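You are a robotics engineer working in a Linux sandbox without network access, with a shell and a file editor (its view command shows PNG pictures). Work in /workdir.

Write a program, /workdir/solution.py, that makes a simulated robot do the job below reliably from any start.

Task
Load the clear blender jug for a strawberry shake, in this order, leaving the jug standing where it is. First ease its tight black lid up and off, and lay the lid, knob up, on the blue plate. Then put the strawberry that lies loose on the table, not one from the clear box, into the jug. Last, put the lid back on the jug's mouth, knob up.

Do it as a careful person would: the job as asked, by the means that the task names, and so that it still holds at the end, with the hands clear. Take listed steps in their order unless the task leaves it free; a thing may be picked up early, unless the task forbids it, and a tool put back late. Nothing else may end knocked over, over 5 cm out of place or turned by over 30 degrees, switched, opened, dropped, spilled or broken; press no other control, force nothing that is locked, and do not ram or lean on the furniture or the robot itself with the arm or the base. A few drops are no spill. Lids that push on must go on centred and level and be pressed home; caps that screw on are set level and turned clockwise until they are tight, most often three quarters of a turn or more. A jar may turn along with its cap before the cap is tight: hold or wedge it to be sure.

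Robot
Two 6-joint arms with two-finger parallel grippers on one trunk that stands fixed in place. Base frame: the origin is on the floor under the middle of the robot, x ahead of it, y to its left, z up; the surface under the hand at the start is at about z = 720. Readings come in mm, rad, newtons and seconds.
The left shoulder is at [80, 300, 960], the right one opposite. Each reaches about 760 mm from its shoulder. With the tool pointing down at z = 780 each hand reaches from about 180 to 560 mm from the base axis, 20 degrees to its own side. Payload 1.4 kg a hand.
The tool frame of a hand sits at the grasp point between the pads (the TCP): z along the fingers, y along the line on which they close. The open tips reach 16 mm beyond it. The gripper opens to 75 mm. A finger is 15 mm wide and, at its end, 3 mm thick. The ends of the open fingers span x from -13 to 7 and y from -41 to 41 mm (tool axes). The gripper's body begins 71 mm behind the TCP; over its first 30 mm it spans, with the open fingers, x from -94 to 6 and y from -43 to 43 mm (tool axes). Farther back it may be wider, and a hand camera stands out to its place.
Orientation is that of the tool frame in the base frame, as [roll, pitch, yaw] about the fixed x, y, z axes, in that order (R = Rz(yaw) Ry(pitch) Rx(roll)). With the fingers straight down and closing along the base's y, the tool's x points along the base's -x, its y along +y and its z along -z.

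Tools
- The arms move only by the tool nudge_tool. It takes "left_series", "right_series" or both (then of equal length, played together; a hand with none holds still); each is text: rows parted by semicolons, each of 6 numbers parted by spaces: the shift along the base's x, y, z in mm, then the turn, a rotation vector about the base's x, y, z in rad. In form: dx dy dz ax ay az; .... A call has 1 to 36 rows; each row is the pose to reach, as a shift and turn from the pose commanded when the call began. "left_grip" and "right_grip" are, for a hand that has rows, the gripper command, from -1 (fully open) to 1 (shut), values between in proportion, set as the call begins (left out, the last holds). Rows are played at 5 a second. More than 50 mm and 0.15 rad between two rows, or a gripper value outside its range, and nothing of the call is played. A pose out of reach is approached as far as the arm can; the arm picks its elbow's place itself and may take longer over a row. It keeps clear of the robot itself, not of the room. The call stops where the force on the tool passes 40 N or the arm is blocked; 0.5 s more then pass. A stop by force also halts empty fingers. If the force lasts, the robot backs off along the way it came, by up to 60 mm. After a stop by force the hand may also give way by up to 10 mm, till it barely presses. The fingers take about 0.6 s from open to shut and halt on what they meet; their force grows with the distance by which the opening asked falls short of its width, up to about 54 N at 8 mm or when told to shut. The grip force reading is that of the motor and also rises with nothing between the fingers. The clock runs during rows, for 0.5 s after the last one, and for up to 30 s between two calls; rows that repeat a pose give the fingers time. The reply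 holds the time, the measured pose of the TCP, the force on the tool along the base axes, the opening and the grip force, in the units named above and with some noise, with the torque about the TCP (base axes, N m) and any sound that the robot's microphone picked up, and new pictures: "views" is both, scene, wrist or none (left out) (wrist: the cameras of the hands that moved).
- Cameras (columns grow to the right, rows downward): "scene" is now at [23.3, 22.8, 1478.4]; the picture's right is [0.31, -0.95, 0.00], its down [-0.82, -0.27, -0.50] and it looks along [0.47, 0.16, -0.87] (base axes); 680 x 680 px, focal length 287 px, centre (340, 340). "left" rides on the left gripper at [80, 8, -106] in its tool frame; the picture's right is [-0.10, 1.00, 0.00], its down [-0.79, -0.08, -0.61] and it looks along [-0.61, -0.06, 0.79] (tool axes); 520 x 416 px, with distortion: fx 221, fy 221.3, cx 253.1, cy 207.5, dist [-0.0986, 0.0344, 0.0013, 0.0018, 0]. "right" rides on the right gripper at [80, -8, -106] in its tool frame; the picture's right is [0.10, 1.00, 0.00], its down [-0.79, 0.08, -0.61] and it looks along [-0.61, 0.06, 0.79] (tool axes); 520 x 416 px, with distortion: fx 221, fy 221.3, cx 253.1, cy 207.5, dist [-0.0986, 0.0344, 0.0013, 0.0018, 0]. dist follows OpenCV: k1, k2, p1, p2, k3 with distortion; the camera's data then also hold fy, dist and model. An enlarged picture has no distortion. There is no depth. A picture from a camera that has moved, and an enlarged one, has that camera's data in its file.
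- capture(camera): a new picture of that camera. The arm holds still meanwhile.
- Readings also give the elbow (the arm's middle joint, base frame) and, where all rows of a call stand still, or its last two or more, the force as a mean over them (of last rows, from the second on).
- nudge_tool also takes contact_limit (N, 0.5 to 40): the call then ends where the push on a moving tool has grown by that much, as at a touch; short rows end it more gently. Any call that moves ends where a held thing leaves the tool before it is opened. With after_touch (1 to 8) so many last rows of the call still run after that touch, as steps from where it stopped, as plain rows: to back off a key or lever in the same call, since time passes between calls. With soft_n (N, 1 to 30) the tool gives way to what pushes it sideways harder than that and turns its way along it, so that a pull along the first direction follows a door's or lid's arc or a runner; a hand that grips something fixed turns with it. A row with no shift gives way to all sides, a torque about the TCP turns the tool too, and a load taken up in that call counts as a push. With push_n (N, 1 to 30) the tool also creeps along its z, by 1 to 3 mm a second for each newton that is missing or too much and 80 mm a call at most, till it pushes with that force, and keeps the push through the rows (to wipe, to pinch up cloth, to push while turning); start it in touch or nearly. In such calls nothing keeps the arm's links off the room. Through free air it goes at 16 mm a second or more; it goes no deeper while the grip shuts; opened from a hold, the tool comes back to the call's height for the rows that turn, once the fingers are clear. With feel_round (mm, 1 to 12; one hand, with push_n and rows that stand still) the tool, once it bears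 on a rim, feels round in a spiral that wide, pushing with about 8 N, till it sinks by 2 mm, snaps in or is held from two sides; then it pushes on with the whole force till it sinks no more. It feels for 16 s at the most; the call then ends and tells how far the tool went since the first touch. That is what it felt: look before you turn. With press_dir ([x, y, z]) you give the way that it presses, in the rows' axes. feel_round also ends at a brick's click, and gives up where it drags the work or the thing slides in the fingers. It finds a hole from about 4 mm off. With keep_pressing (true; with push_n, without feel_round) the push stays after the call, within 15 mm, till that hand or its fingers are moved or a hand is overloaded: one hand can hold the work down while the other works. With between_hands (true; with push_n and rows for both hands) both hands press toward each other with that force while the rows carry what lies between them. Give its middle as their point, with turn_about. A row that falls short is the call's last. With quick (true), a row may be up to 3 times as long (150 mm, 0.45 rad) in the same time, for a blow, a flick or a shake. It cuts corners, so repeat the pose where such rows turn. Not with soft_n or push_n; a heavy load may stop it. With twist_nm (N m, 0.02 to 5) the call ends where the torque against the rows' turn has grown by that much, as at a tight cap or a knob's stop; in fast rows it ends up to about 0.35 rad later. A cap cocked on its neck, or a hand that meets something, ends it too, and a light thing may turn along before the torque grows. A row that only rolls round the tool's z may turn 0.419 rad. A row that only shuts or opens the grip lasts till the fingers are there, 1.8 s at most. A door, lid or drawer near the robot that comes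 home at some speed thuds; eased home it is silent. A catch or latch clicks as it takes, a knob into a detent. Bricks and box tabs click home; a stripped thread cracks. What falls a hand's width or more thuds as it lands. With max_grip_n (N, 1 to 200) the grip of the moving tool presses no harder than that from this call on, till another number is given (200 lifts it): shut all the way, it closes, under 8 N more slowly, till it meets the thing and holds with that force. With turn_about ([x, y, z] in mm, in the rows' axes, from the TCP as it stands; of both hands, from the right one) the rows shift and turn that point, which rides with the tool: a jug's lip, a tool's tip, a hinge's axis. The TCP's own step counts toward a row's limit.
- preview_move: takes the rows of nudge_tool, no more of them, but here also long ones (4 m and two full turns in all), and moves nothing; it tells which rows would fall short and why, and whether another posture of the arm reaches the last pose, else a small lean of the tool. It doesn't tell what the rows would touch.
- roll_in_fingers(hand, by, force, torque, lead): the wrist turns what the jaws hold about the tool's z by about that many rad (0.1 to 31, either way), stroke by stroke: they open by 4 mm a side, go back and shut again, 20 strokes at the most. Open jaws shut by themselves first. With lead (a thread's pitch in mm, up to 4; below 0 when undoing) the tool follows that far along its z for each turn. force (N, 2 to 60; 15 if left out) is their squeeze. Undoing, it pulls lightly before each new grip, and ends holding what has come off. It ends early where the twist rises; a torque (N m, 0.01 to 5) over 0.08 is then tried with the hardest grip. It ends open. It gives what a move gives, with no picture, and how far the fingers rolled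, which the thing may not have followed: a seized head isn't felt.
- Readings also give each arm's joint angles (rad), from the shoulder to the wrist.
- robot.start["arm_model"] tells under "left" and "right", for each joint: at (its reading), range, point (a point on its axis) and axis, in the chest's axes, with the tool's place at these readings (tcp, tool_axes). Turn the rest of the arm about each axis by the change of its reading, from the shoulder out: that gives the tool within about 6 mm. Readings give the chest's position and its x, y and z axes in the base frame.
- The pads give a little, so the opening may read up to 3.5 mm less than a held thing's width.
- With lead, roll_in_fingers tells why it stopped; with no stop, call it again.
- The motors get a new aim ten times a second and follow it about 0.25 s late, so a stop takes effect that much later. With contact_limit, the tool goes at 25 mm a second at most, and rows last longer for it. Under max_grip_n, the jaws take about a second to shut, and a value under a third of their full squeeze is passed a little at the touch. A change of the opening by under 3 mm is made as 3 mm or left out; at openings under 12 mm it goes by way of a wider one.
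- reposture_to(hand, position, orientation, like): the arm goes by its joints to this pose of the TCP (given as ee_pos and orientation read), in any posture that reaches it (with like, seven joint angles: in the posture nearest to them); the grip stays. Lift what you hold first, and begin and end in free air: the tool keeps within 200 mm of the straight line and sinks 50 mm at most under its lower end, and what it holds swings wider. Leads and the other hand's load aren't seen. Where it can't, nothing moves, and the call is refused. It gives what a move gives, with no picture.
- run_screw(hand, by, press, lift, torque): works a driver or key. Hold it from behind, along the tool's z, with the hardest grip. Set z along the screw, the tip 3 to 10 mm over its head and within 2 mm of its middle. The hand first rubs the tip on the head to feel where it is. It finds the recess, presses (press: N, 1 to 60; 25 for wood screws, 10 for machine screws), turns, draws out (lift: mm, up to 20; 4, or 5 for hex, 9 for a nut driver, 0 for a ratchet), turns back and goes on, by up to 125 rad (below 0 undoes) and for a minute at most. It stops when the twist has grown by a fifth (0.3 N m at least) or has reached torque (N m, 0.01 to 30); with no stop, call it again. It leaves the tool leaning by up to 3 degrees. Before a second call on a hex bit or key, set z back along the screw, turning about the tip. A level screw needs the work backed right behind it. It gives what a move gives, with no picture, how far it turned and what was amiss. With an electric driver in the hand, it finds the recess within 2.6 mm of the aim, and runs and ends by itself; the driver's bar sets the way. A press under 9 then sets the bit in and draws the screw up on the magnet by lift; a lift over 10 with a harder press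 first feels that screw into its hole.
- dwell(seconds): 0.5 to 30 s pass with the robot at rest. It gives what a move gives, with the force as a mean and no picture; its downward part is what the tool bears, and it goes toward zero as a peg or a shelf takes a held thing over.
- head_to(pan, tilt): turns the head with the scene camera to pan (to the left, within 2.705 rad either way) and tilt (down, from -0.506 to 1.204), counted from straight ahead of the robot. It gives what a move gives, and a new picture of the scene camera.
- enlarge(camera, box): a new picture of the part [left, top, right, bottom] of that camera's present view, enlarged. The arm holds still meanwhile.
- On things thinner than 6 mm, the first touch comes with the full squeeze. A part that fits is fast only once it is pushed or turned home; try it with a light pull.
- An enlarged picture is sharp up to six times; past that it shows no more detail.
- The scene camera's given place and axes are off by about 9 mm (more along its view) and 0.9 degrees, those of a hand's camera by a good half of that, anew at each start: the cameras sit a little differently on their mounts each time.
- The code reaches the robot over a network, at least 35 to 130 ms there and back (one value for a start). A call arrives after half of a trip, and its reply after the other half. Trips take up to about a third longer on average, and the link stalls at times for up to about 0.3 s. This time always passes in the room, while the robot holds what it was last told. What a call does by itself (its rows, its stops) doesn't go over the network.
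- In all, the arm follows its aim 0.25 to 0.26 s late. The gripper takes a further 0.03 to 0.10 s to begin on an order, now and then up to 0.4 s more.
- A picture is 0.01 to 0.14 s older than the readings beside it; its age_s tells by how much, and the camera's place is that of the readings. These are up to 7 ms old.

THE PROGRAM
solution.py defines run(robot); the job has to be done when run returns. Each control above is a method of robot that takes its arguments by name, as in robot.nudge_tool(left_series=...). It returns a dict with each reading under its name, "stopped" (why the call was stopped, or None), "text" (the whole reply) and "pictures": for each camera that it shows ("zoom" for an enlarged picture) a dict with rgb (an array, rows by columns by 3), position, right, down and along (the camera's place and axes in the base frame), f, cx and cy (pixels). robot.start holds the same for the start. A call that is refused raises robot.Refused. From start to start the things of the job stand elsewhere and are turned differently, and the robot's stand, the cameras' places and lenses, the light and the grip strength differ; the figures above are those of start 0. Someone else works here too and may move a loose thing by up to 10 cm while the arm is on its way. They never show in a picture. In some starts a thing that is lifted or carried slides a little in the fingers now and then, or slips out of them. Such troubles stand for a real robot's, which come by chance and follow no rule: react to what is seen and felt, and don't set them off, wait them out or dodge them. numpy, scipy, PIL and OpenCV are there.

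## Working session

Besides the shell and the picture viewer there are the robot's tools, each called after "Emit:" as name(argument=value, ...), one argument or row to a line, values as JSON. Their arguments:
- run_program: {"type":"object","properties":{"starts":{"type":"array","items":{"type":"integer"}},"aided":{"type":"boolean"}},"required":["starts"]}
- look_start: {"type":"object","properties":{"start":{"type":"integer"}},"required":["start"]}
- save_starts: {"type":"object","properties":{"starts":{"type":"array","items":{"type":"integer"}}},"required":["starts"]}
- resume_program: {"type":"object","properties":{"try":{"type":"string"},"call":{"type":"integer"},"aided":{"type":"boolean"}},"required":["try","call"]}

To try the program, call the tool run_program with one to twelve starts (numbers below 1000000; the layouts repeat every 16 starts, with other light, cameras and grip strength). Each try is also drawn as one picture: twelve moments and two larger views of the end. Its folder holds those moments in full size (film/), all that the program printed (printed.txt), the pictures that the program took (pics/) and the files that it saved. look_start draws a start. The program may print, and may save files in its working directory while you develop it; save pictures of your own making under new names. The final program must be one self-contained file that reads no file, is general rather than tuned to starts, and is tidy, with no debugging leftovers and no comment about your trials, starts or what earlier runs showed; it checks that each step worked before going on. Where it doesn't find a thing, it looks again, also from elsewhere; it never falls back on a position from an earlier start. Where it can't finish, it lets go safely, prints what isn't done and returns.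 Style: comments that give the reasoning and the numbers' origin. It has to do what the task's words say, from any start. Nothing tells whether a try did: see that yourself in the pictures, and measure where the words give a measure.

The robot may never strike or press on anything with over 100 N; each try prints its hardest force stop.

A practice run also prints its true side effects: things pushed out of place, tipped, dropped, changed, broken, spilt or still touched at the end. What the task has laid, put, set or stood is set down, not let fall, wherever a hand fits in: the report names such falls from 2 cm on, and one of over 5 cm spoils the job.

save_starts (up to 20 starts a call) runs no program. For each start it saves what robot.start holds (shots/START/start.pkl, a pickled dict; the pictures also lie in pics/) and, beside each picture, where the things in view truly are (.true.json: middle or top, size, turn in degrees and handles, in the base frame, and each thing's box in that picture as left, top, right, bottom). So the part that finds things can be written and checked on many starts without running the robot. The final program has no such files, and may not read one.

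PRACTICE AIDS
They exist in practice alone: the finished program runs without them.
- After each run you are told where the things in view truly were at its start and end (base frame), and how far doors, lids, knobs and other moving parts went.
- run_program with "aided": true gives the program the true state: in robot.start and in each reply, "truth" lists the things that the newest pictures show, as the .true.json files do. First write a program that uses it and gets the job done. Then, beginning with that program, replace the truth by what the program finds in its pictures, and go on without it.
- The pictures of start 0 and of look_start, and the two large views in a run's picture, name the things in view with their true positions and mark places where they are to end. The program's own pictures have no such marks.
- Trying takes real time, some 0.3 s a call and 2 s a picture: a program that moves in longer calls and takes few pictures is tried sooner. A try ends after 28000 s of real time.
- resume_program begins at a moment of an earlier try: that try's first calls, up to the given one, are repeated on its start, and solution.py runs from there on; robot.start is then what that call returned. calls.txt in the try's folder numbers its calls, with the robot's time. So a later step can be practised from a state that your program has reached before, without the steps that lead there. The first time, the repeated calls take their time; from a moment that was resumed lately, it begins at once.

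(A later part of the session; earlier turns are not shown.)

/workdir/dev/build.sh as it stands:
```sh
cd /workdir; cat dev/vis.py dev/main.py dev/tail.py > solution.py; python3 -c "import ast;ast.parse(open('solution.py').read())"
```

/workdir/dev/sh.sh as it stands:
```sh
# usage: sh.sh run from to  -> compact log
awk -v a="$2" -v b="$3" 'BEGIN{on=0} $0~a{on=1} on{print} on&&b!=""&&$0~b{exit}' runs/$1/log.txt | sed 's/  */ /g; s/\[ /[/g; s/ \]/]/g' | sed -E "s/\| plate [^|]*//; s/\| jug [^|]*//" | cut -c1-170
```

```bash
cd /workdir && sed -n 420,860p dev/main.py
```

```text
        arm.enter((np.r_[hover[:2], MOUTH + 90], rot), opening=OPEN, hold=1)
        if arm.pos[2] > hover[2] + 30:
            arm.go(hover, rot, hold=1)
        lid, match = fit_lid(arm.look(), lid, grid(40, 40, 4, range(-25, 26, 5)))
        LOG('hover', lid, match)
        if match < (CLEAR_VIEW if lid[2] > MOUTH - 50 else FAIR_VIEW):
            raise Setback("the lid isn't under the %s hand" % arm.side)
        return lid

    def gauge(self, arm):
        """The seated lid is level and at a known place, so it shows the errors of an arm's readings."""
        tilt = self.least_tilt(arm, 36, 60)
        lid = self.look_at_lid(arm, np.r_[self.seat[:3] + arm.offset, 0, 0], arm.heading_to(self.seat), tilt, 60)
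        upright = lid_rotation(lid).T
        arm.bend = arm.read_rot.T @ upright @ arm.rot
        arm.offset = arm.pos + upright @ (lid[:3] - arm.pos) - self.seat[:3]
        # An error of height comes from the wrist's pitch, so it grows with the hand's tilt.
        arm.droop = arm.offset[2] / np.sin(tilt)
        LOG('gauge', arm.side, arm.offset, np.degrees(turn_of(arm.bend)), np.degrees(tilt))
        arm.park()

    def clearance(self, arm, points):
        """The least distance of these points (the arm's coordinates) from the jug and its handle."""
        points = points - self.seat[:3] - arm.offset
        wall = np.hypot(np.hypot(points[:, 0], points[:, 1]) - WALL_RADIUS, np.maximum(points[:, 2], 0))
        handle = np.linalg.norm(points[:, None] - self.handle, axis=2) - HANDLE_RADIUS
        return min(wall.min() - 1.5, handle.min(initial=np.inf))

    def keeps_clear(self, arm, poses, points, margin):
        """Whether these points of the hand keep a margin from the jug on the way through the poses."""
        for (start, start_rot), (end, end_rot) in zip(poses, poses[1:]):
            twist = turn_of(end_rot @ start_rot.T)
            for share in np.linspace(0, 1, 2 + int(np.linalg.norm(end - start) / 20)):
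                placed = start + share * (end - start) + points @ (turn(share * twist) @ start_rot).T
                if self.clearance(arm, placed) < margin:
                    return False
        return True

    def way_is_free(self, arm, poses, points, margin):
        return self.keeps_clear(arm, poses, points, margin) and all(arm.reaches(*pose) for pose in poses)

    # --- the lid (left hand)

    def lid_heading(self, place):
        """The hand comes from the shoulder's side, or slantwise where the arm can't fold enough."""
        arm = self.left
        for slant in np.radians([0, -15, 15, -30, 30, -45, 45, -60, 60]):
            heading = arm.heading_to(place) + slant
            rot = hand_rotation(heading, self.tilt)
            grip = place[:3] + KNOB_FOOT * UP - rot @ TIP
            if self.way_is_free(arm, [(np.r_[grip[:2], MOUTH + 90], rot), (grip, rot)], hand_points(OPEN), 10):
                return heading
        raise OutOfReach("the left hand has no free way to the lid's place")

    def take_lid(self, lid):
        arm = self.left
        heading = self.lid_heading(lid[:3] + arm.offset)
        lid = self.look_at_lid(arm, lid + np.r_[arm.offset, 0, 0], heading, self.tilt, 25)
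        for height in (40, 26) + (KNOB_FOOT,) * 5:
            rot = lid_rotation(lid) @ hand_rotation(heading, self.tilt)
            arm.trim(lid[:3] + lid_rotation(lid) @ (height * UP) - rot @ TIP, rot, step=8, hold=1)
            lid, match = fit_lid(arm.look(), lid, NEARBY, AT_REST)
            miss = lid_rotation(lid).T @ (arm.pos + arm.rot @ TIP - lid[:3]) - KNOB_FOOT * UP
            LOG('near', lid, match, 'miss', miss)
            if match < PART_VIEW:
                raise Setback("the lid has moved under the hand")
            # Further off than this, the closing fingers would drag the lid or pinch only the knob's edge.
            if np.hypot(*miss[:2]) < 2.5 and miss[2] < 1.5:
                break
        arm.way_in = [(np.r_[arm.pos[:2], MOUTH + 90], hand_rotation(heading, self.tilt))]
        arm.grasp((44, 55))   # the knob is 49 mm wide, and hard
        self.note_lid(lid)
        return self.see_held_lid(AT_REST), heading

    def note_lid(self, lid):
        arm = self.left
        self.lid_in_hand = arm.rot.T @ (lid[:3] - arm.pos), arm.rot.T @ lid_rotation(lid) @ UP

    def held_lid(self):
        """The held lid's pose by the arm's readings."""
        middle, axis = (self.left.rot @ vector for vector in self.lid_in_hand)
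        return np.r_[self.left.pos + middle, -np.arcsin(axis[1]), np.arcsin(axis[0])]

    def see_held_lid(self, spread=FREE):
        """Measures anew how the lid sits in the fingers, since it may have slid."""
        view, expected = self.left.look(), self.held_lid()
        lid, match = fit_lid(view, expected, NEARBY, spread)
        for lean in grid(0.3, 0.3, 0.15)[:, :2] if spread is FREE and match < CLEAR_VIEW else ():
            lid, match = max((lid, match), fit_lid(view, expected + np.r_[0, 0, 0, lean], NEARBY),
                             key=lambda fit: fit[1])
        LOG('held', lid, match, 'slid', lid - expected)
        if match < PART_VIEW:
            raise Setback("the lid isn't seen in the fingers")
        self.note_lid(lid)
        return lid

    def lid_grip(self, place, heading):
        """The hand's pose that has the held lid level at a place."""
        middle, axis = self.lid_in_hand
        rot = hand_rotation(heading, self.tilt)
        rot = turn(np.cross(rot @ axis, UP)) @ rot
        return place - rot @ middle, rot

    def lift_lid(self, lid, heading):
        """Slowly up by more than the skirt's depth."""
        for _ in range(10):
            self.left.trim(*self.lid_grip(np.r_[lid[:2], self.held_lid()[2] + 10], heading), step=4)
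            if self.held_lid()[2] > lid[2] + 18:
                return
        raise Setback("the lid doesn't come up")

    def ease_off(self, lid, heading):
        """Draws the lid out of the mouth; if the jug comes along, sets it down and rocks the lid."""
        arm = self.left
        self.follow_jug(self.jug_view(), 50)
        # Where the lid sits now is where this arm has to bring it back to.
        arm.offset = lid[:3] - self.seat[:3]
        for rock in (0.04, 0.07, 0.1):
            self.lift_lid(lid, heading)
            # A foot that has risen by 18 mm seems some 12 mm further from the head camera.
            foot, match = fit_foot(self.jug_view(), self.foot, 0)
            LOG('ease', foot - self.foot, match, self.foot_match)
            if match > 0.5 * self.foot_match:
                return
            self.set_down(lid[:3], heading, leeway=4, force=1.5)
            for side in (1, -2, 2, -1):
                arm.shift(twist=side * rock * level_direction(heading), hold=1)
        self.set_down(lid[:3], heading, leeway=4, force=1.5)
        arm.let_go()
        raise Setback("the jug comes up with its lid")

    def set_down(self, place, heading, leeway, force):
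        """Lowers the lid until it bears within leeway of the place's height, then presses it.

        The force reading is mostly the joints' friction, so a touch is told by the hand
        ceasing to sink. The press is taken back at the end, or the opened hand would jump.
        """
        arm = self.left
        stalls, pressed = 0, 0.0
        for _ in range(30):
            lid = self.held_lid()
            gap = lid[2] - place[2]
            if stalls and gap < leeway:
                pressed += arm.press(lid[:3], 1.5)
            else:
                # The soft wrist pushes the lid 2 mm ahead at the touch, so the last 9 mm aim that much short.
                aim = place - (2 if gap < 9 else 0) * level_direction(heading)
                arm.trim(*self.lid_grip(np.r_[aim[:2], lid[2] - np.clip(gap + 1, 3, 6)], heading), step=3)
            stalls = stalls + 1 if lid[2] - self.held_lid()[2] < 1.5 else 0
            LOG('lower', self.held_lid() - np.r_[place, 0, 0], pressed)
            if stalls and pressed >= force:
                arm.press(lid[:3], 1.5 - pressed)
                return
            if stalls > 3 and not pressed:
                break
        raise Setback("the lid comes to rest too high")

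    def lay_lid(self):
        arm = self.left
        for _ in range(4):
            rest = self.plate + LID_ON_PLATE * UP + arm.offset
            heading = self.lid_heading(rest)
            high, low = np.r_[rest[:2], MOUTH + arm.offset[2] + 55], rest + 50 * UP
            if not all(self.clearance(arm, LID[0] + place) > 8 for place in np.linspace(high, rest, 12)):
                raise Setback("the plate is too close to the jug")
            arm.enter(self.lid_grip(high, heading))
            arm.go(*self.lid_grip(low, heading), hold=1)
            lid = self.see_held_lid()
            # The plate is sought again over 110 mm, as far as someone may have moved it.
            view = self.close_up(self.plate + 20 * UP, 220)
            plate, match = fit_plate(view, self.plate, grid(112, 112, 8))
            LOG('plate', plate, match)
            if match < 0.25:
                raise Setback("the plate isn't under the lid")
            moved, self.plate = apart(plate, self.plate), plate
            if moved < 20:
                break
        # The arm's errors here differ from those at the jug; the head sees lid and plate together.
        # The height is taken from the arm, as the hand hides too much of the lid to tell it by size.
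        seen, match = fit_lid(view, lid - np.r_[arm.offset, 0, 0], grid(24, 24, 4), FLAT)
        LOG('head lid', seen, match, 'offset', lid[:3] - seen[:3], 'was', arm.offset)
        rest = self.plate + LID_ON_PLATE * UP + (lid[:3] - seen[:3] if match > FAIR_VIEW else arm.offset)
        arm.trim(*self.lid_grip(rest + 18 * UP, heading), step=10)
        self.set_down(rest, heading, leeway=12, force=3)
        arm.let_go()

    def seat_lid(self):
        arm = self.left
        heading = arm.heading_to(self.seat)
        arm.enter(self.lid_grip(self.seat[:3] + arm.offset + 55 * UP, heading))
        self.see_held_lid()
        arm.trim(*self.lid_grip(self.seat[:3] + arm.offset + 32 * UP, heading), step=8, hold=1)
        self.see_held_lid()
        self.follow_jug(self.jug_view(), 14)
        self.set_down(self.seat[:3] + arm.offset, heading, leeway=4, force=self.seating_force)
        arm.let_go()

    def is_seated(self, lid):
        """Within the skirt's play, and as low and level as it was found. The head camera tells
        that to half a millimetre; a lid with its skirt on the rim is 6 mm too high."""
        miss = lid - self.seat
        return apart(lid, self.seat) < 6 and abs(miss[2]) < 2 and np.hypot(*miss[3:]) < 0.035

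    # --- the strawberry

    def plan_grasp(self, berry, arms):
        """An arm and its poses on the strawberry, 80 mm over it and high above it.

        Best is an upright hand that shuts across the widest ring. It turns and leans away
        from that as far as reach and the jug ask for it; leant by more than 40 degrees, its
        camera would come within 25 mm of the table.
        """
        leans = [np.zeros(3)] + [size * level_direction(way) for size in np.radians([12, 22, 30, 35, 40])
                                 for way in np.radians(np.arange(0, 360, 30))]
        options = []
        for arm in arms:
            # Further askew, the pads would meet the cone's flank or crush its tip.
            for skew, cost in ((0, 0), (15, 1), (-15, 1), (30, 4), (-30, 4)):
                for yaw in berry[3] + np.radians([skew, skew + 180]):
                    for lean in leans:
                        rot = turn(lean) @ hand_rotation(yaw, 0)
                        slope = abs(rot[2, 1])   # of the closing line: one finger nears the table
                        if slope < 0.27:
                            options.append((cost + (slope / 0.12) ** 2 + 8 * lean @ lean + 12 * (arm is self.left)
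                                            - 0.5 * np.cos(yaw - arm.heading_to(berry)), arm, rot))
        points = hand_points(BERRY_OPENING)
        for _, arm, rot in sorted(options, key=lambda option: option[0]):
            grip = self.berry_grip(self.berry_for(arm, rot, berry), rot)
            if apart(grip, arm.pivots[0]) > 700 or not self.way_is_free(arm, [(grip, rot), (grip + 80 * UP, rot)], points, 18):
                continue
            outward = level_direction(arm.heading_to(grip) - np.pi / 2)
            for tilt in np.radians([0, 15, 30, 45]):
                high = np.r_[grip[:2], HIGH + arm.offset[2]], turn(tilt * outward) @ rot
                if self.way_is_free(arm, [(grip + 80 * UP, rot), high], points, 18):
                    return arm, rot, high
        raise OutOfReach("no hand has a free way to the strawberry")

    @staticmethod
    def berry_for(arm, rot, berry):
        """The strawberry's pose by an arm's readings when its hand is turned that way.

        The arm's links sag by 3 mm more than its motors tell.
        """
        height = TABLE + BERRY_RADIUS + 3 + arm.droop * rot[:, 2] @ level_direction(arm.heading_to(berry))
        return np.r_[berry[:2] + arm.offset[:2], height, berry[3:]]

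    @staticmethod
    def berry_axis(berry):
        """The level part of the direction from its tip to its leaves."""
        return berry_rotation(berry) @ BERRY_AXES[2] * [1, 1, 0]

    def berry_grip(self, berry, rot):
        """Where the TCP goes, with the fingertips 5 mm or more over the table.

        A pinch toward the leaves would tip the strawberry over, so it is 3 mm toward the tip
        from the widest ring, and more if askew, since the middle is then further that way.
        """
        axis = self.berry_axis(berry)
        grip = berry[:3] - (3 + 8 * abs(axis @ rot[:, 1])) * axis - rot @ PINCH
        tips = grip + np.array([[x, y, TIP[2]] for x in (-3, 9) for y in (-36, 36)]) @ rot.T
        return grip + max(0, berry[2] - BERRY_RADIUS + 5 - tips[:, 2].min()) * UP

    def hover_over_berry(self, berry, scores):
        """Brings a hand 80 mm over the strawberry, planning anew if it doesn't lie as planned for.

        One view can leave two ways of lying open, so the scores of all views are added up.
        Returns the arm, its orientation and the strawberry's pose by that arm's readings.
        """
        arms = self.arms
        for _ in range(3):
            arm, rot, high = self.plan_grasp(berry, arms)
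            LOG('plan', arm.side, rot[:, 2], np.degrees(np.arcsin(level_direction(berry[3]) @ rot[:, 1])), high[1][:, 2])
            planned = self.berry_for(arm, rot, berry)
            arm.enter(high, (self.berry_grip(planned, rot) + 80 * UP, rot), opening=BERRY_OPENING, step=25, hold=1)
            poses, overlaps, new_scores = fit_berry(arm.look(), planned[:3])
            scores = scores + new_scores
            best = np.argmax(scores)
            seen = poses[best]
            LOG('see berry', seen, overlaps[best], 'planned', planned, 'behind', new_scores.max() - new_scores[best])
            if overlaps[best] < BERRY_OVERLAP or new_scores[best] < new_scores.max() - 0.12:
                raise Setback("the strawberry has moved")
            grip = self.berry_grip(seen, rot)
            skew, planned_skew = (abs(self.berry_axis(pose) @ rot[:, 1]) for pose in (seen, planned))
            if skew < planned_skew + 0.25 and apart(seen, planned) < 35 and self.keeps_clear(
                    arm, [(grip + 80 * UP, rot), (grip, rot)], hand_points(BERRY_OPENING), 6):
                return arm, rot, np.r_[seen[:2], planned[2], seen[3:]]
            berry, arms = seen - np.r_[arm.offset, 0, 0], [arm]
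        raise Setback("the strawberry isn't where it was planned for")

    def take_berry(self, berry, scores):
        arm, rot, berry = self.hover_over_berry(berry, scores)
        level = berry[2]
        # At 45 mm the fingertips are still above the strawberry.
        for height in (45, 20, 0, 0, 0, 0, 0):
            arm.trim(self.berry_grip(berry, rot) + height * UP, rot, step=10, hold=1)
            (seen,), (overlap,), _ = fit_berry(arm.look(), np.r_[berry[:2], level], [berry[3:]])
            LOG('see berry', seen, overlap)
            if overlap < BERRY_OVERLAP or apart(seen, berry) > 14:
                raise Setback("the strawberry has moved")
            berry = seen
            miss = arm.pos - self.berry_grip(berry, rot)
            LOG('miss', miss, 'across', miss @ rot[:, 1])
            # Off centre, the finger that touches first rolls the strawberry away.
            if abs(miss @ rot[:, 1]) < 2 and np.hypot(*miss[:2]) < 4 and abs(miss[2]) < 3.5:
                break
        arm.way_in[-1] = arm.pos + 80 * UP, rot
        # A narrower pinch means that it has rolled aside and would slip. Once touched, though,
        # it may lie with its thinner side across; under 38 mm the pads are surely on the taper.
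        narrowest, self.narrowest_pinch = self.narrowest_pinch, max(38, self.narrowest_pinch - 1.7)
        arm.grasp((narrowest, 58), soft=True)
        arm.trim(arm.pos + 30 * UP, rot, step=8)
        return arm

    def plan_release(self, arm):
        """The gripper is wider than the mouth, so only the fingers go in: as deep as they fit."""
        mouth = self.seat[:3] + arm.offset
        points = hand_points(arm.held_width + 14)
        options = []
        for tilt, slant, ahead in product(np.radians(np.arange(0, 71, 5)), np.radians([0, -25, 25]), (0, 12, -12)):
            heading = arm.heading_to(mouth) + slant
            rot, place = hand_rotation(heading, tilt), mouth + ahead * level_direction(heading)
            for depth in range(40, -16, -5):
                if self.clearance(arm, place - depth * UP + points @ rot.T) > 12:
                    options.append((depth, [(place - depth * UP, rot), (place + 55 * UP, rot)]))
                    break
        for _, poses in sorted(options, key=lambda option: -option[0]):
            if self.way_is_free(arm, poses, points, 12):
                LOG('release', _, np.degrees(np.arccos(-poses[0][1][2, 2])))
                return poses
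        raise OutOfReach("the %s hand has no free way into the jug" % arm.side)

    def put_berry_in(self, arm):
        (low, rot), (high, _) = self.plan_release(arm)
        arm.enter((high, rot), step=20)
        arm.trim(high - 25 * UP, rot, step=10, hold=1)
        arm.trim(low + 10 * UP, rot, step=8)
        arm.trim(low, rot, step=5, hold=1)
        LOG('release miss', arm.pos - low)
        arm.let_go(arm.width + 14)

    # --- the steps

    def lid_to_plate(self):
        arm = self.left
        if arm.held_width:
            self.plate = self.find_plate()
        else:
            lid = self.find_lid([MOUTH, TABLE + 15])
            self.follow_jug(self.jug_view(), 110, least=15)
            lift = self.ease_off if self.is_seated(lid) else self.lift_lid
            lift(*self.take_lid(lid))
        self.lay_lid()
        arm.park()
        lid, self.plate = self.find_lid([TABLE + LID_ON_PLATE, MOUTH]), self.find_plate()
        # The lid's rim is 26 mm narrower than the plate's.
        if apart(lid, self.plate) > 22 or lid[2] > TABLE + 40 or np.hypot(*lid[3:]) > 0.12:
            raise Setback("the lid doesn't lie on the plate")

    def berry_to_jug(self):
        arm = next((arm for arm in self.arms if arm.held_width), None)
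        if arm is None:
            view = self.jug_view()
            # With the lid off, the foot's own shadow can pass for a shift of 10 mm.
            self.follow_jug(view, 100, least=15)
            self.handle = fit_handle(view, self.seat[:3])
            LOG('handle', np.degrees(np.arctan2(self.handle[0, 1], self.handle[0, 0])))
            found = self.find_berry()
            if found is None:
                return
            arm = self.take_berry(*found)
        self.put_berry_in(arm)
        arm.park()
        if not self.berry_in_jug():
            raise Setback("the strawberry isn't in the jug")

    def lid_to_jug(self):
        arm = self.left
        if not arm.held_width:
            lid = self.find_lid([TABLE + LID_ON_PLATE, MOUTH])
            self.follow_jug(self.jug_view(), 100, least=15)
            self.lift_lid(*self.take_lid(lid))
        self.seat_lid()
        arm.park()
        lid = self.find_lid([MOUTH, TABLE + 15])
        self.follow_jug(self.jug_view(), 14)
        LOG('end', lid - self.seat)
        if not self.is_seated(lid):
            self.seating_force += 3
            raise Setback("the lid isn't home on the jug")

    def attempt(self, step):
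        for _ in range(ATTEMPTS):
            try:
                step()
                return True
            except (Setback, self.robot.Refused) as setback:
                print("Setback:", setback)
                LOG('SETBACK', setback)
                for arm in self.arms if isinstance(setback, OutOfReach) else ():
                    arm.limits[2, 0] = max(arm.limits[2, 0] - 0.15, ELBOW_AT_NEED)
                self.back_off()
        return False

    def back_off(self, give_up=False):
        """Frees the hands. What they hold is kept, or on giving up put back where it was taken."""
        for arm in self.arms:
            for _ in range(2):   # a second time if the thing slips out on the way
                try:
                    if arm.held_width and give_up:
                        way_in, grip = arm.taken_at
                        arm.enter(*way_in)
                        arm.trim(grip[0] + 20 * UP, grip[1], step=15)
                        arm.trim(grip[0] - 5 * UP, grip[1], step=5)
                        arm.let_go()
                    if arm.held_width:
                        arm.leave()
                    else:
                        arm.park()
                    break
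                except (Setback, self.robot.Refused) as setback:
                    print("Setback:", setback)

    def run(self):
        steps = [(self.survey, "finding the jug and the plate"),
                 (self.lid_to_plate, "laying the lid on the plate"),
                 (self.berry_to_jug, "putting the strawberry into the jug"),
                 (self.lid_to_jug, "putting the lid back on")]
        for number, (step, _) in enumerate(steps):
            if not self.attempt(step):
                self.back_off(give_up=True)
                print("Not done:", "; ".join(name for _, name in steps[number:]))
                return
        print("Done: the strawberry is in the jug and the lid is back on.")


def run(robot):
    Job(robot).run()
```

```bash
cd /workdir && sh dev/build.sh && cat dev/droptest.py >> solution.py && cat dev/droptest.py && cat dev/b.sh
```

```text
# ---- development only: drop the strawberry on purpose, to practise finding it again
_take=Job.take_berry
_rng=np.random.default_rng(1)
def _take_and_drop(self,*a):
    arm=_take(self,*a)
    self.drops=getattr(self,'drops',0)+1
    if self.drops<=4:
        axis=level_direction(_rng.uniform(0,6.3))
        arm.shift((0,0,_rng.uniform(-15,10)),twist=0.3*axis,hold=1)
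        arm.let_go()
        LOG('DROP',self.drops)
        self.narrowest_pinch=41
        raise Setback('dropped on purpose')
    return arm
Job.take_berry=_take_and_drop
ATTEMPTS=10
# usage: b.sh run -> one line per berry attempt
sh dev/sh.sh $1 "^handle" "" | grep "^find berry\|^see berry\|^miss\|^SET\|^DROP\|^plan\|^feel\|^release" | sed 's/see berry //; s/np.float64//g; s/find berry \[[^]]*\]/HEAD/; s/plan right/P/; s/ \[[-0-9. ]*\]$//' | tr '\n' ';' | sed 's/;SETBACK \([^;]*\);/ => \1\n/g'; echo
```

Emit:
run_program(
  starts=[41,43,46],
  aided=true,
)

```text
start 41: the program ran to its end; ended at 325 s after 288 calls; force stops 0; side effects: none; picture: runs/052_start41/film.png
truly, at the start (base frame, mm): blender lid middle [487.0, -119.0, 932.0], turned -174.0 degrees; side plate middle [491.0, 169.0, 730.0], turned -157.0 degrees; strawberry middle [462.0, -290.0, 742.0], turned -171.0 degrees; blender jug middle [462.0, -122.0, 823.0], turned -174.0 degrees; dough ball middle [755.0, 182.0, 753.0]; pastry board middle [750.0, 180.0, 728.0], turned -88.0 degrees; glass measuring jug middle [665.0, 643.0, 779.0], turned -33.0 degrees
truly, at the end (base frame, mm): blender lid middle [486.0, -120.0, 932.0], turned -174.0 degrees; side plate middle [491.0, 169.0, 730.0], turned -157.0 degrees; strawberry middle [495.0, -92.0, 763.0], turned 170.0 degrees; blender jug middle [462.0, -122.0, 823.0], turned -174.0 degrees
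Setback: dropped on purpose
Setback: it slipped out of the right hand
Setback: dropped on purpose
Setback: dropped on purpose
Done: the strawberry is in the jug and the lid is back on.

start 43: the program ran to its end; ended at 337 s after 291 calls; force stops 0; side effects: none; picture: runs/052_start43/film.png
truly, at the start (base frame, mm): blender lid middle [522.0, -53.0, 932.0], turned -167.0 degrees; side plate middle [482.0, 311.0, 730.0], turned -180.0 degrees; strawberry middle [559.0, -233.0, 742.0], turned -154.0 degrees; blender jug middle [498.0, -59.0, 823.0], turned -167.0 degrees; dough ball middle [805.0, 232.0, 753.0]; pastry board middle [800.0, 230.0, 728.0], turned -88.0 degrees
truly, at the end (base frame, mm): blender lid middle [519.0, -53.0, 932.0], turned -168.0 degrees; side plate middle [482.0, 311.0, 730.0], turned -180.0 degrees; strawberry middle [550.0, -36.0, 772.0], turned -147.0 degrees; blender jug middle [498.0, -58.0, 823.0], turned -167.0 degrees
Setback: dropped on purpose
Setback: dropped on purpose
Setback: dropped on purpose
Setback: dropped on purpose
Done: the strawberry is in the jug and the lid is back on.

start 46: the program ran to its end; ended at 361 s after 341 calls; force stops 0; side effects: none; picture: runs/052_start46/film.png
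truly, at the start (base frame, mm): blender lid middle [482.0, -12.0, 932.0], turned -93.0 degrees; side plate middle [481.0, 291.0, 730.0], turned 121.0 degrees; strawberry middle [503.0, -352.0, 742.0], turned -127.0 degrees; blender jug middle [481.0, -37.0, 823.0], turned -93.0 degrees; dough ball middle [755.0, 182.0, 753.0]; pastry board middle [750.0, 180.0, 728.0], turned -88.0 degrees; glass measuring jug middle [665.0, 643.0, 779.0], turned -33.0 degrees
truly, at the end (base frame, mm): blender lid middle [481.0, -14.0, 932.0], turned -87.0 degrees; side plate middle [481.0, 291.0, 730.0], turned 121.0 degrees; strawberry middle [511.0, -12.0, 764.0], turned -99.0 degrees; blender jug middle [481.0, -37.0, 823.0], turned -93.0 degrees
Setback: dropped on purpose
Setback: dropped on purpose
Setback: dropped on purpose
Setback: dropped on purpose
Setback: it slipped out of the left hand
Done: the strawberry is in the jug and the lid is back on.
```

```bash
cd /workdir && sh dev/build.sh && tail -5 solution.py
```

```text
def run(robot):
    L=_Logged(robot)
    try: _run(L)
    finally:
        _pk.dump(L.log,open('log.pkl','wb'))
```

Emit:
run_program(
  starts=[48,53,54,56,57,58,59,60,61,62,63,65],
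)

```text
start 48: the program ran to its end; ended at 152 s after 140 calls; force stops 0; side effects: none; picture: runs/053_start48/film.png
truly, at the start (base frame, mm): blender lid middle [430.0, 31.0, 932.0], turned -164.0 degrees; side plate middle [382.0, 375.0, 730.0], turned -49.0 degrees; strawberry middle [461.0, -255.0, 742.0], turned -140.0 degrees; blender jug middle [406.0, 24.0, 823.0], turned -164.0 degrees; dough ball middle [705.0, 232.0, 753.0]; pastry board middle [700.0, 230.0, 728.0], turned -88.0 degrees; cooling rack middle [770.0, -160.0, 729.0], turned 0.0 degrees
truly, at the end (base frame, mm): blender lid middle [430.0, 30.0, 932.0], turned -159.0 degrees; side plate middle [382.0, 375.0, 730.0], turned -49.0 degrees; strawberry middle [439.0, 58.0, 772.0], turned -115.0 degrees; blender jug middle [406.0, 24.0, 823.0], turned -164.0 degrees
Done: the strawberry is in the jug and the lid is back on.

start 53: the program ran to its end; ended at 186 s after 163 calls; force stops 0; side effects: none; picture: runs/053_start53/film.png
truly, at the start (base frame, mm): blender lid middle [580.0, 0.0, 932.0], turned -90.0 degrees; side plate middle [435.0, 322.0, 730.0], turned 54.0 degrees; strawberry middle [422.0, -108.0, 742.0], turned 147.0 degrees; blender jug middle [580.0, -25.0, 823.0], turned -90.0 degrees; dough ball middle [755.0, 232.0, 753.0]; pastry board middle [750.0, 230.0, 728.0], turned -88.0 degrees
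truly, at the end (base frame, mm): blender lid middle [581.0, -3.0, 932.0], turned -86.0 degrees; side plate middle [435.0, 322.0, 730.0], turned 54.0 degrees; strawberry middle [579.0, -19.0, 775.0], turned 120.0 degrees; blender jug middle [580.0, -25.0, 823.0], turned -90.0 degrees
Setback: the lid has moved under the hand
Done: the strawberry is in the jug and the lid is back on.

start 54: the program ran to its end; ended at 155 s after 138 calls; force stops 0; side effects: none; picture: runs/053_start54/film.png
truly, at the start (base frame, mm): blender lid middle [414.0, -43.0, 932.0], turned -27.0 degrees; side plate middle [442.0, 332.0, 730.0], turned 70.0 degrees; strawberry middle [414.0, -259.0, 742.0], turned 38.0 degrees; blender jug middle [436.0, -55.0, 823.0], turned -28.0 degrees; dough ball middle [705.0, 232.0, 753.0]; pastry board middle [700.0, 230.0, 728.0], turned -88.0 degrees; cooling rack middle [770.0, -160.0, 729.0], turned 0.0 degrees
truly, at the end (base frame, mm): blender lid middle [414.0, -44.0, 932.0], turned -29.0 degrees; side plate middle [442.0, 332.0, 730.0], turned 70.0 degrees; strawberry middle [386.0, -41.0, 763.0], turned 88.0 degrees; blender jug middle [436.0, -55.0, 823.0], turned -28.0 degrees
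Done: the strawberry is in the jug and the lid is back on.

start 56: the program ran to its end; ended at 159 s after 139 calls; force stops 0; side effects: none; picture: runs/053_start56/film.png
truly, at the start (base frame, mm): blender lid middle [446.0, 7.0, 932.0], turned -176.0 degrees; side plate middle [443.0, 351.0, 730.0], turned -175.0 degrees; strawberry middle [507.0, -269.0, 742.0], turned 27.0 degrees; blender jug middle [421.0, 5.0, 823.0], turned -176.0 degrees; dough ball middle [755.0, 232.0, 753.0]; pastry board middle [750.0, 230.0, 728.0], turned -88.0 degrees
truly, at the end (base frame, mm): blender lid middle [446.0, 7.0, 932.0], turned -174.0 degrees; side plate middle [443.0, 351.0, 730.0], turned -175.0 degrees; strawberry middle [461.0, -5.0, 766.0], turned 3.0 degrees; blender jug middle [421.0, 5.0, 823.0], turned -176.0 degrees
Done: the strawberry is in the jug and the lid is back on.

start 57: the program ran to its end; ended at 155 s after 141 calls; force stops 0; side effects: none; picture: runs/053_start57/film.png
truly, at the start (base frame, mm): blender lid middle [487.0, -119.0, 932.0], turned -174.0 degrees; side plate middle [491.0, 169.0, 730.0], turned -157.0 degrees; strawberry middle [462.0, -290.0, 742.0], turned -171.0 degrees; blender jug middle [462.0, -122.0, 823.0], turned -174.0 degrees; dough ball middle [755.0, 182.0, 753.0]; pastry board middle [750.0, 180.0, 728.0], turned -88.0 degrees; glass measuring jug middle [665.0, 643.0, 779.0], turned -33.0 degrees
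truly, at the end (base frame, mm): blender lid middle [487.0, -120.0, 932.0], turned -176.0 degrees; side plate middle [491.0, 169.0, 730.0], turned -157.0 degrees; strawberry middle [509.0, -100.0, 771.0], turned -164.0 degrees; blender jug middle [462.0, -121.0, 823.0], turned -174.0 degrees
Done: the strawberry is in the jug and the lid is back on.

start 58: the program ran to its end; ended at 157 s after 144 calls; force stops 0; side effects: none; picture: runs/053_start58/film.png
truly, at the start (base frame, mm): blender lid middle [517.0, -90.0, 932.0], turned 172.0 degrees; side plate middle [476.0, 287.0, 730.0], turned -155.0 degrees; strawberry middle [474.0, -351.0, 742.0], turned 37.0 degrees; blender jug middle [492.0, -86.0, 823.0], turned 172.0 degrees; dough ball middle [755.0, 182.0, 753.0]; pastry board middle [750.0, 180.0, 728.0], turned -88.0 degrees
truly, at the end (base frame, mm): blender lid middle [517.0, -87.0, 932.0], turned 173.0 degrees; side plate middle [476.0, 287.0, 730.0], turned -155.0 degrees; strawberry middle [538.0, -79.0, 765.0], turned 26.0 degrees; blender jug middle [492.0, -86.0, 823.0], turned 172.0 degrees
Done: the strawberry is in the jug and the lid is back on.

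start 59: the program ran to its end; ended at 152 s after 140 calls; force stops 0; side effects: none; picture: runs/053_start59/film.png
truly, at the start (base frame, mm): blender lid middle [522.0, -53.0, 932.0], turned -167.0 degrees; side plate middle [482.0, 311.0, 730.0], turned -180.0 degrees; strawberry middle [559.0, -233.0, 742.0], turned -154.0 degrees; blender jug middle [498.0, -59.0, 823.0], turned -167.0 degrees; dough ball middle [805.0, 232.0, 753.0]; pastry board middle [800.0, 230.0, 728.0], turned -88.0 degrees
truly, at the end (base frame, mm): blender lid middle [522.0, -54.0, 932.0], turned -171.0 degrees; side plate middle [482.0, 311.0, 730.0], turned -180.0 degrees; strawberry middle [549.0, -31.0, 770.0], turned -139.0 degrees; blender jug middle [498.0, -59.0, 823.0], turned -167.0 degrees
Done: the strawberry is in the jug and the lid is back on.

start 60: the program ran to its end; ended at 194 s after 177 calls; force stops 0; side effects: none; picture: runs/053_start60/film.png
truly, at the start (base frame, mm): blender lid middle [453.0, -8.0, 932.0], turned -10.0 degrees; side plate middle [518.0, 296.0, 730.0], turned 93.0 degrees; strawberry middle [547.0, -236.0, 742.0], turned 92.0 degrees; blender jug middle [478.0, -13.0, 823.0], turned -10.0 degrees; dough ball middle [755.0, 232.0, 753.0]; pastry board middle [750.0, 230.0, 728.0], turned -88.0 degrees
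truly, at the end (base frame, mm): blender lid middle [454.0, -9.0, 932.0], turned -9.0 degrees; side plate middle [518.0, 296.0, 730.0], turned 93.0 degrees; strawberry middle [472.0, 18.0, 773.0], turned -117.0 degrees; blender jug middle [478.0, -12.0, 823.0], turned -10.0 degrees
Setback: it slipped out of the right hand
Done: the strawberry is in the jug and the lid is back on.

start 61: the program ran to its end; ended at 153 s after 140 calls; force stops 0; side effects: none; picture: runs/053_start61/film.png
truly, at the start (base frame, mm): blender lid middle [557.0, 45.0, 932.0], turned 101.0 degrees; side plate middle [543.0, 413.0, 730.0], turned 99.0 degrees; strawberry middle [509.0, -174.0, 742.0], turned -26.0 degrees; blender jug middle [552.0, 70.0, 823.0], turned 100.0 degrees; dough ball middle [805.0, 282.0, 753.0]; pastry board middle [800.0, 280.0, 728.0], turned -88.0 degrees
truly, at the end (base frame, mm): blender lid middle [560.0, 47.0, 932.0], turned 102.0 degrees; side plate middle [543.0, 413.0, 730.0], turned 99.0 degrees; strawberry middle [573.0, 28.0, 765.0], turned 23.0 degrees; blender jug middle [552.0, 69.0, 823.0], turned 101.0 degrees
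Done: the strawberry is in the jug and the lid is back on.

start 62: the program ran to its end; ended at 157 s after 147 calls; force stops 0; side effects: none; picture: runs/053_start62/film.png
truly, at the start (base frame, mm): blender lid middle [482.0, -12.0, 932.0], turned -93.0 degrees; side plate middle [481.0, 291.0, 730.0], turned 121.0 degrees; strawberry middle [503.0, -352.0, 742.0], turned -127.0 degrees; blender jug middle [481.0, -37.0, 823.0], turned -93.0 degrees; dough ball middle [755.0, 182.0, 753.0]; pastry board middle [750.0, 180.0, 728.0], turned -88.0 degrees
truly, at the end (base frame, mm): blender lid middle [481.0, -15.0, 932.0], turned -91.0 degrees; side plate middle [481.0, 291.0, 730.0], turned 121.0 degrees; strawberry middle [453.0, -26.0, 773.0], turned 33.0 degrees; blender jug middle [481.0, -37.0, 823.0], turned -93.0 degrees
Done: the strawberry is in the jug and the lid is back on.

start 63: the program ran to its end; ended at 204 s after 191 calls; force stops 0; side effects: none; picture: runs/053_start63/film.png
truly, at the start (base frame, mm): blender lid middle [496.0, 5.0, 932.0], turned -120.0 degrees; side plate middle [479.0, 232.0, 730.0], turned 10.0 degrees; strawberry middle [531.0, -216.0, 742.0], turned 169.0 degrees; blender jug middle [483.0, -17.0, 823.0], turned -120.0 degrees; dough ball middle [755.0, 232.0, 753.0]; pastry board middle [750.0, 230.0, 728.0], turned -88.0 degrees
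truly, at the end (base frame, mm): blender lid middle [495.0, 2.0, 932.0], turned -124.0 degrees; side plate middle [477.0, 232.0, 730.0], turned 10.0 degrees; strawberry middle [490.0, 36.0, 774.0], turned -146.0 degrees; blender jug middle [483.0, -17.0, 823.0], turned -120.0 degrees
Setback: it slipped out of the left hand
Setback: it slipped out of the left hand
Done: the strawberry is in the jug and the lid is back on.

start 65: the program ran to its end; ended at 163 s after 141 calls; force stops 0; side effects: none; picture: runs/053_start65/film.png
truly, at the start (base frame, mm): blender lid middle [518.0, 47.0, 932.0], turned 112.0 degrees; side plate middle [487.0, 416.0, 730.0], turned 113.0 degrees; strawberry middle [615.0, -133.0, 742.0], turned 8.0 degrees; blender jug middle [509.0, 70.0, 823.0], turned 112.0 degrees; dough ball middle [805.0, 282.0, 753.0]; pastry board middle [800.0, 280.0, 728.0], turned -88.0 degrees
truly, at the end (base frame, mm): blender lid middle [520.0, 49.0, 932.0], turned 109.0 degrees; side plate middle [487.0, 416.0, 730.0], turned 112.0 degrees; strawberry middle [512.0, 21.0, 761.0], turned -6.0 degrees; blender jug middle [509.0, 70.0, 823.0], turned 112.0 degrees
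Done: the strawberry is in the jug and the lid is back on.
```

```bash
cd /workdir && cat dev/sh.sh; grep -n -B22 -A6 SETBACK runs/053_start53/log.txt | cut -c1-220; echo ======; grep -n -B26 -A6 SETBACK runs/053_start60/log.txt | cut -c1-220
```

```text
# usage: sh.sh run from to  -> compact log
awk -v a="$2" -v b="$3" 'BEGIN{on=0} $0~a{on=1} on{print} on&&b!=""&&$0~b{exit}' runs/$1/log.txt | sed 's/  */ /g; s/\[ /[/g; s/ \]/]/g' | sed -E "s/\| plate [^|]*//; s/\| jug [^|]*//" | cut -c1-170
149-right t 114.70 pos [579.9   8.4 989.6] by [ 0.1  0.2 68.6] f [-3.4 -2.3 -3.1] w 58.30 0.00 
150-right t 117.90 pos [ 259.8 -399.  1020.4] by [-319.9 -408.4   25.4] f [ 0.9  0.2 -0.8] w 75.00 0.00 
151-  #100 enlarge scene | 
152-in jug 0.85 [  -0.2  -18.1 -158. ]
153-  #101 capture scene | 
154-  #102 enlarge scene | 
155-flat lid [444.8 334.3 739. ] [445.4 334.3 739. ] [ 0. -0.] 0.57
156-  #103 enlarge scene | 
157-foot [ 0.1 -0.1  0. ] 0.88 0.84
158-left t 121.00 pos [ 395.3  315.  1020.3] by [134.  -84.9  -2.5] f [-0.2  1.1  1.8] w 74.80 0.10 
159-left t 123.20 pos [399.5 313.8 829.1] by [   0.4   -2.7 -192.3] f [0.2 1.4 4. ] w 74.80 0.10 
160-  #106 capture left | 
161-hover [435.1 322.7 736.9] [ 0.9 -0.2] 0.69
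162-left t 125.40 pos [422.1 319.  789.3] by [ 26.8   7.8 -36.1] f [-1.4 -1.3  2.7] w 74.80 0.10 
163-  #108 capture left | 
164-near [434.7 324.  737.4] [ 0.8 -0.2] 0.65 miss [-4.1 -3.9 19.7]
165-left t 126.80 pos [426.9 322.3 780.7] by [ 3.8  4.  -9.8] f [-0.6 -1.3  2.3] w 74.80 0.00 
166-  #110 capture left | 
167-near [437.4 324.4 737.3] [ 0.8 -0.1] 0.47 miss [-1.6 -0.9 11.4]
168-left t 128.20 pos [428.3 324.9 768.9] by [  1.8   1.3 -11.3] f [-2.3 -1.6  3.2] w 74.80 0.00 
169-  #112 capture left | 
170-near [448.3 324.6 736.6] [ 0.8 -0.1] 0.33 miss [-11.4   1.1   0.1]
171:SETBACK the lid has moved under the hand
172-left t 131.70 pos [ 397.   312.  1010.1] by [-32.6 -12.6 246.1] f [-1.   0.4 -2.6] w 74.80 0.00 
173-left t 133.50 pos [ 261.   402.1 1017.6] by [-137.    88.     4.9] f [-1.4 -3.9 -3.5] w 74.80 0.00 
174-right t 134.30 pos [ 258.9 -399.7 1017.5] by [ 0.2 -1.  -5.4] f [2.1 0.1 1.3] w 75.00 0.00 
175-  #116 capture scene | 
176-  #117 enlarge scene | 
177-flat lid [444.8 334.3 739. ] [445.4 334.4 739. ] [ 0. -0.] 0.57
======
111-  #70 capture right | 
112-see berry [ 549.  -225.7  743.6] [90.  0.] 0.96
113-miss [ 3.5  2.6 47.4] across -3.46
114-right t 75.60 pos [ 550.9 -230.4  767.7] by [ -3.5  -2.6 -27.4] f [0.  0.8 1.1] w 71.00 0.10 
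115-  #72 capture right | 
116-see berry [ 549.2 -226.1  742.1] [90.  0.] 0.95
117-miss [ 1.7  1.6 23.6] across -1.68
118-right t 77.00 pos [ 548.9 -231.9  743.5] by [ -1.7  -1.6 -23.6] f [-2.   0.9  2.3] w 71.00 0.00 
119-  #74 capture right | 
120-see berry [ 548.7 -225.7  741.7] [90.  0.] 0.96
121-miss [ 0.2 -0.3 -0.2] across -0.19
122-right t 78.10 pos [ 548.2 -232.2  741.8] by [0. 0. 0.] f [1.5 1.9 0.3] w 68.00 0.10 
123-right t 79.00 pos [ 548.1 -232.1  741.8] by [0. 0. 0.] f [1.  0.  0.8] w 65.00 0.00 
124-right t 80.00 pos [ 548.1 -232.2  741.7] by [0. 0. 0.] f [-0.7 -0.5  0.9] w 62.00 0.00 
125-right t 81.00 pos [ 548.1 -232.3  741.7] by [0. 0. 0.] f [ 0.  -0.9  1.6] w 59.10 0.00 
126-right t 81.90 pos [ 548.  -232.1  741.6] by [0. 0. 0.] f [-2.   0.2  1.4] w 56.10 0.10 
127-right t 82.90 pos [ 548.  -232.1  741.6] by [0. 0. 0.] f [-1.8  0.3  1.4] w 53.10 0.00 
128-right t 84.40 pos [ 547.9 -232.1  741.5] by [0. 0. 0.] f [-1.7  0.   0.6] w 50.20 0.10 
129-right t 85.30 pos [ 547.9 -232.1  741.5] by [0. 0. 0.] f [-1.9 -0.3  0.4] w 46.90 0.10 
130-right t 86.30 pos [ 547.9 -232.2  741.4] by [0. 0. 0.] f [-2.5  0.2  1.4] w 44.20 1.10 
131-feel 44.20 [1.1, 1.4, 2.0]
132-right t 89.80 pos [ 541.1 -234.4  754.6] by [ 0.  0. 30.] f [ 0.1  0.6 -2.5] w 44.20 1.40 
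133-release 25 25.00
134-right t 91.90 pos [ 551.1 -231.   823.3] by [ 7.8  2.5 68.9] f [ 5.3  0.8 -1.8] w 44.20 0.30 
135-feel 43.90 [0.3, 0.1, 0.0]
136-right t 95.00 pos [ 550.3 -230.8  824.7] by [0. 0. 0.] f [-0.5 -0.1 -1.8] w 40.90 0.10 
137:SETBACK it slipped out of the right hand
138-left t 95.70 pos [ 258.9  398.8 1016.1] by [-4.2 -1.5 -9.4] f [ 1.3 -0.1  3. ] w 74.60 0.10 
139-right t 96.50 pos [ 551. -232.  826.] by [-1.4 -1.1 -1.2] f [ 1.   0.4 -0.5] w 40.90 0.00 
140-right t 98.90 pos [ 543.9 -221.9  991.7] by [-10.   10.4 165.8] f [-5.9 -1.5 -4.6] w 40.90 0.10 
141-right t 103.00 pos [ 261.2 -400.8 1024.5] by [-283.9 -178.1   23.3] f [ 2.6 -2.1  1.4] w 74.90 0.10 
142-  #95 enlarge scene | 
143-foot [0.1 0.1 0. ] 0.70 0.72
```

```bash
cd /workdir && grep -n -B12 -A12 SETBACK runs/053_start63/log.txt | cut -c1-200
```

```text
163-left t 118.00 pos [475.7 231.3 776.3] by [ -3.1   1.6 -11.3] f [-0.5 -1.5  1.4] w 74.90 0.10 
164-  #110 capture left | 
165-near [478.5 230.7 740.1] [0.9 0.4] 0.73 miss [3.  0.1 2.9]
166-left t 119.10 pos [473.2 231.5 773.5] by [-2.9 -0.1 -2.8] f [-0.5 -0.8  1.7] w 74.90 0.10 
167-  #112 capture left | 
168-near [478.6 230.1 740.1] [0.9 0.4] 0.72 miss [0.3 0.8 0. ]
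169-left t 121.00 pos [473.1 231.1 773.5] by [0. 0. 0.] f [-1.2 -0.4  1.9] w 50.90 58.60 
170-  #114 capture left | 
171-held [478.3 230.  740.2] [0.9 0.4] 0.72 slid [-0.2 -0.1  0.1] [ 0. -0.]
172-left t 122.30 pos [471.  232.9 774.7] by [-0.2  0.5  9.9] f [ 3.  -1.  -3.5] w 50.90 58.30 
173-left t 123.60 pos [473.9 232.1 788.6] by [ 1.9 -1.3  9.9] f [-1.4 -0.1  0. ] w 0.00 44.00 stopped in row 3 (left hand): the held thing left the tool; the commanded pose is now the measured one
174-feel 0.00 [44.0, 44.5, 43.4]
175:SETBACK it slipped out of the left hand
176-left t 128.70 pos [ 473.2  231.7 1008.2] by [ -0.7  -0.4 226.4] f [-1.   0.5 -3.9] w 0.00 43.80 
177-left t 130.70 pos [ 263.1  401.1 1022.3] by [-213.2  168.3    6.8] f [2.7 1.2 1.9] w 74.90 0.10 
178-right t 131.50 pos [ 259.6 -399.8 1011.5] by [ 1.5 -0.5  5.3] f [-0.3  0.3 -2.7] w 74.90 0.00 
179-  #122 capture scene | 
180-  #123 enlarge scene | 
181-flat lid [457.4 227.1 739. ] [457.7 226.  739. ] [-0.  0.] 0.57
182-  #124 enlarge scene | 
183-foot [0.  0.1 0. ] 0.92 0.92
184-left t 134.70 pos [ 429.   227.4 1012.6] by [ 173.2 -174.9   -7.3] f [-3.2  1.5 -2.2] w 74.90 0.10 
185-left t 136.90 pos [442.6 223.5 836.4] by [   7.3   -1.2 -182.3] f [ 2.4 -1.1  1.6] w 74.90 0.00 
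186-  #127 capture left | 
187-hover [470.6 226.  739.9] [1.1 0.3] 0.91
--
196-near [469.8 227.4 740.4] [1.  0.4] 0.68 miss [ 3.1 -0.3  2.5]
197-left t 142.70 pos [464.  227.9 773.4] by [-3.   0.4 -2.4] f [ 1.3 -1.5 -0.2] w 74.90 0.10 
198-  #135 capture left | 
199-near [469.4 227.2 740.4] [1.  0.4] 0.71 miss [ 0.3  0.  -0.3]
200-left t 144.40 pos [464.1 228.3 773.2] by [0. 0. 0.] f [-0.2 -1.4  2.4] w 50.90 59.80 
201-  #137 capture left | 
202-held [469.8 226.9 740.5] [1.1 0.4] 0.66 slid [ 0.5 -0.3  0.2] [0. 0.]
203-left t 145.70 pos [462.8 229.4 776.2] by [-0.2  0.6  9.9] f [ 4.2 -2.3 -0.7] w 50.90 59.30 
204-left t 146.90 pos [459.6 229.7 782.3] by [ 1.1 -0.5  9.9] f [ 3.7 -1.  -3.6] w 50.90 58.70 
205-left t 148.10 pos [460.3 229.6 789.8] by [ 4.3 -0.8  9.9] f [-0.6  0.5 -4.4] w 50.90 59.40 
206-left t 149.80 pos [467.9 228.  803.6] by [ 3.6 -0.7  9.9] f [-0.2  0.2  1. ] w 0.00 33.90 stopped in row 3 (left hand): the held thing left the tool; the commanded pose is now the measured one
207-feel 0.00 [33.9, 33.6, 33.8]
208:SETBACK it slipped out of the left hand
209-left t 154.70 pos [ 464.6  229.1 1007.2] by [ -3.9  -0.1 211.3] f [-1.6 -0.5 -2.8] w 0.00 33.40 
210-left t 156.70 pos [ 259.7  401.8 1022. ] by [-204.6  170.9    7.8] f [1.7 0.5 0.6] w 74.90 0.00 
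211-right t 157.60 pos [ 259.8 -400.2 1013.6] by [ 0.4 -0.2  3.5] f [-0.7  1.2 -4. ] w 74.90 0.10 
212-  #147 capture scene | 
213-  #148 enlarge scene | 
214-flat lid [457.6 225.8 739. ] [457.8 224.9 739. ] [-0.  0.] 0.56
215-  #149 enlarge scene | 
216-foot [0.  0.1 0. ] 0.90 0.92
217-left t 160.90 pos [ 431.7  224.  1013.5] by [ 176.8 -176.7   -7. ] f [-3.   0.7 -1.8] w 74.90 0.00 
218-left t 163.10 pos [442.4 223.1 837. ] by [   4.8    1.1 -183.2] f [ 0.4 -1.7  3.8] w 74.90 0.00 
219-  #152 capture left | 
220-hover [470.7 226.5 739.8] [1.1 0.3] 0.89
```

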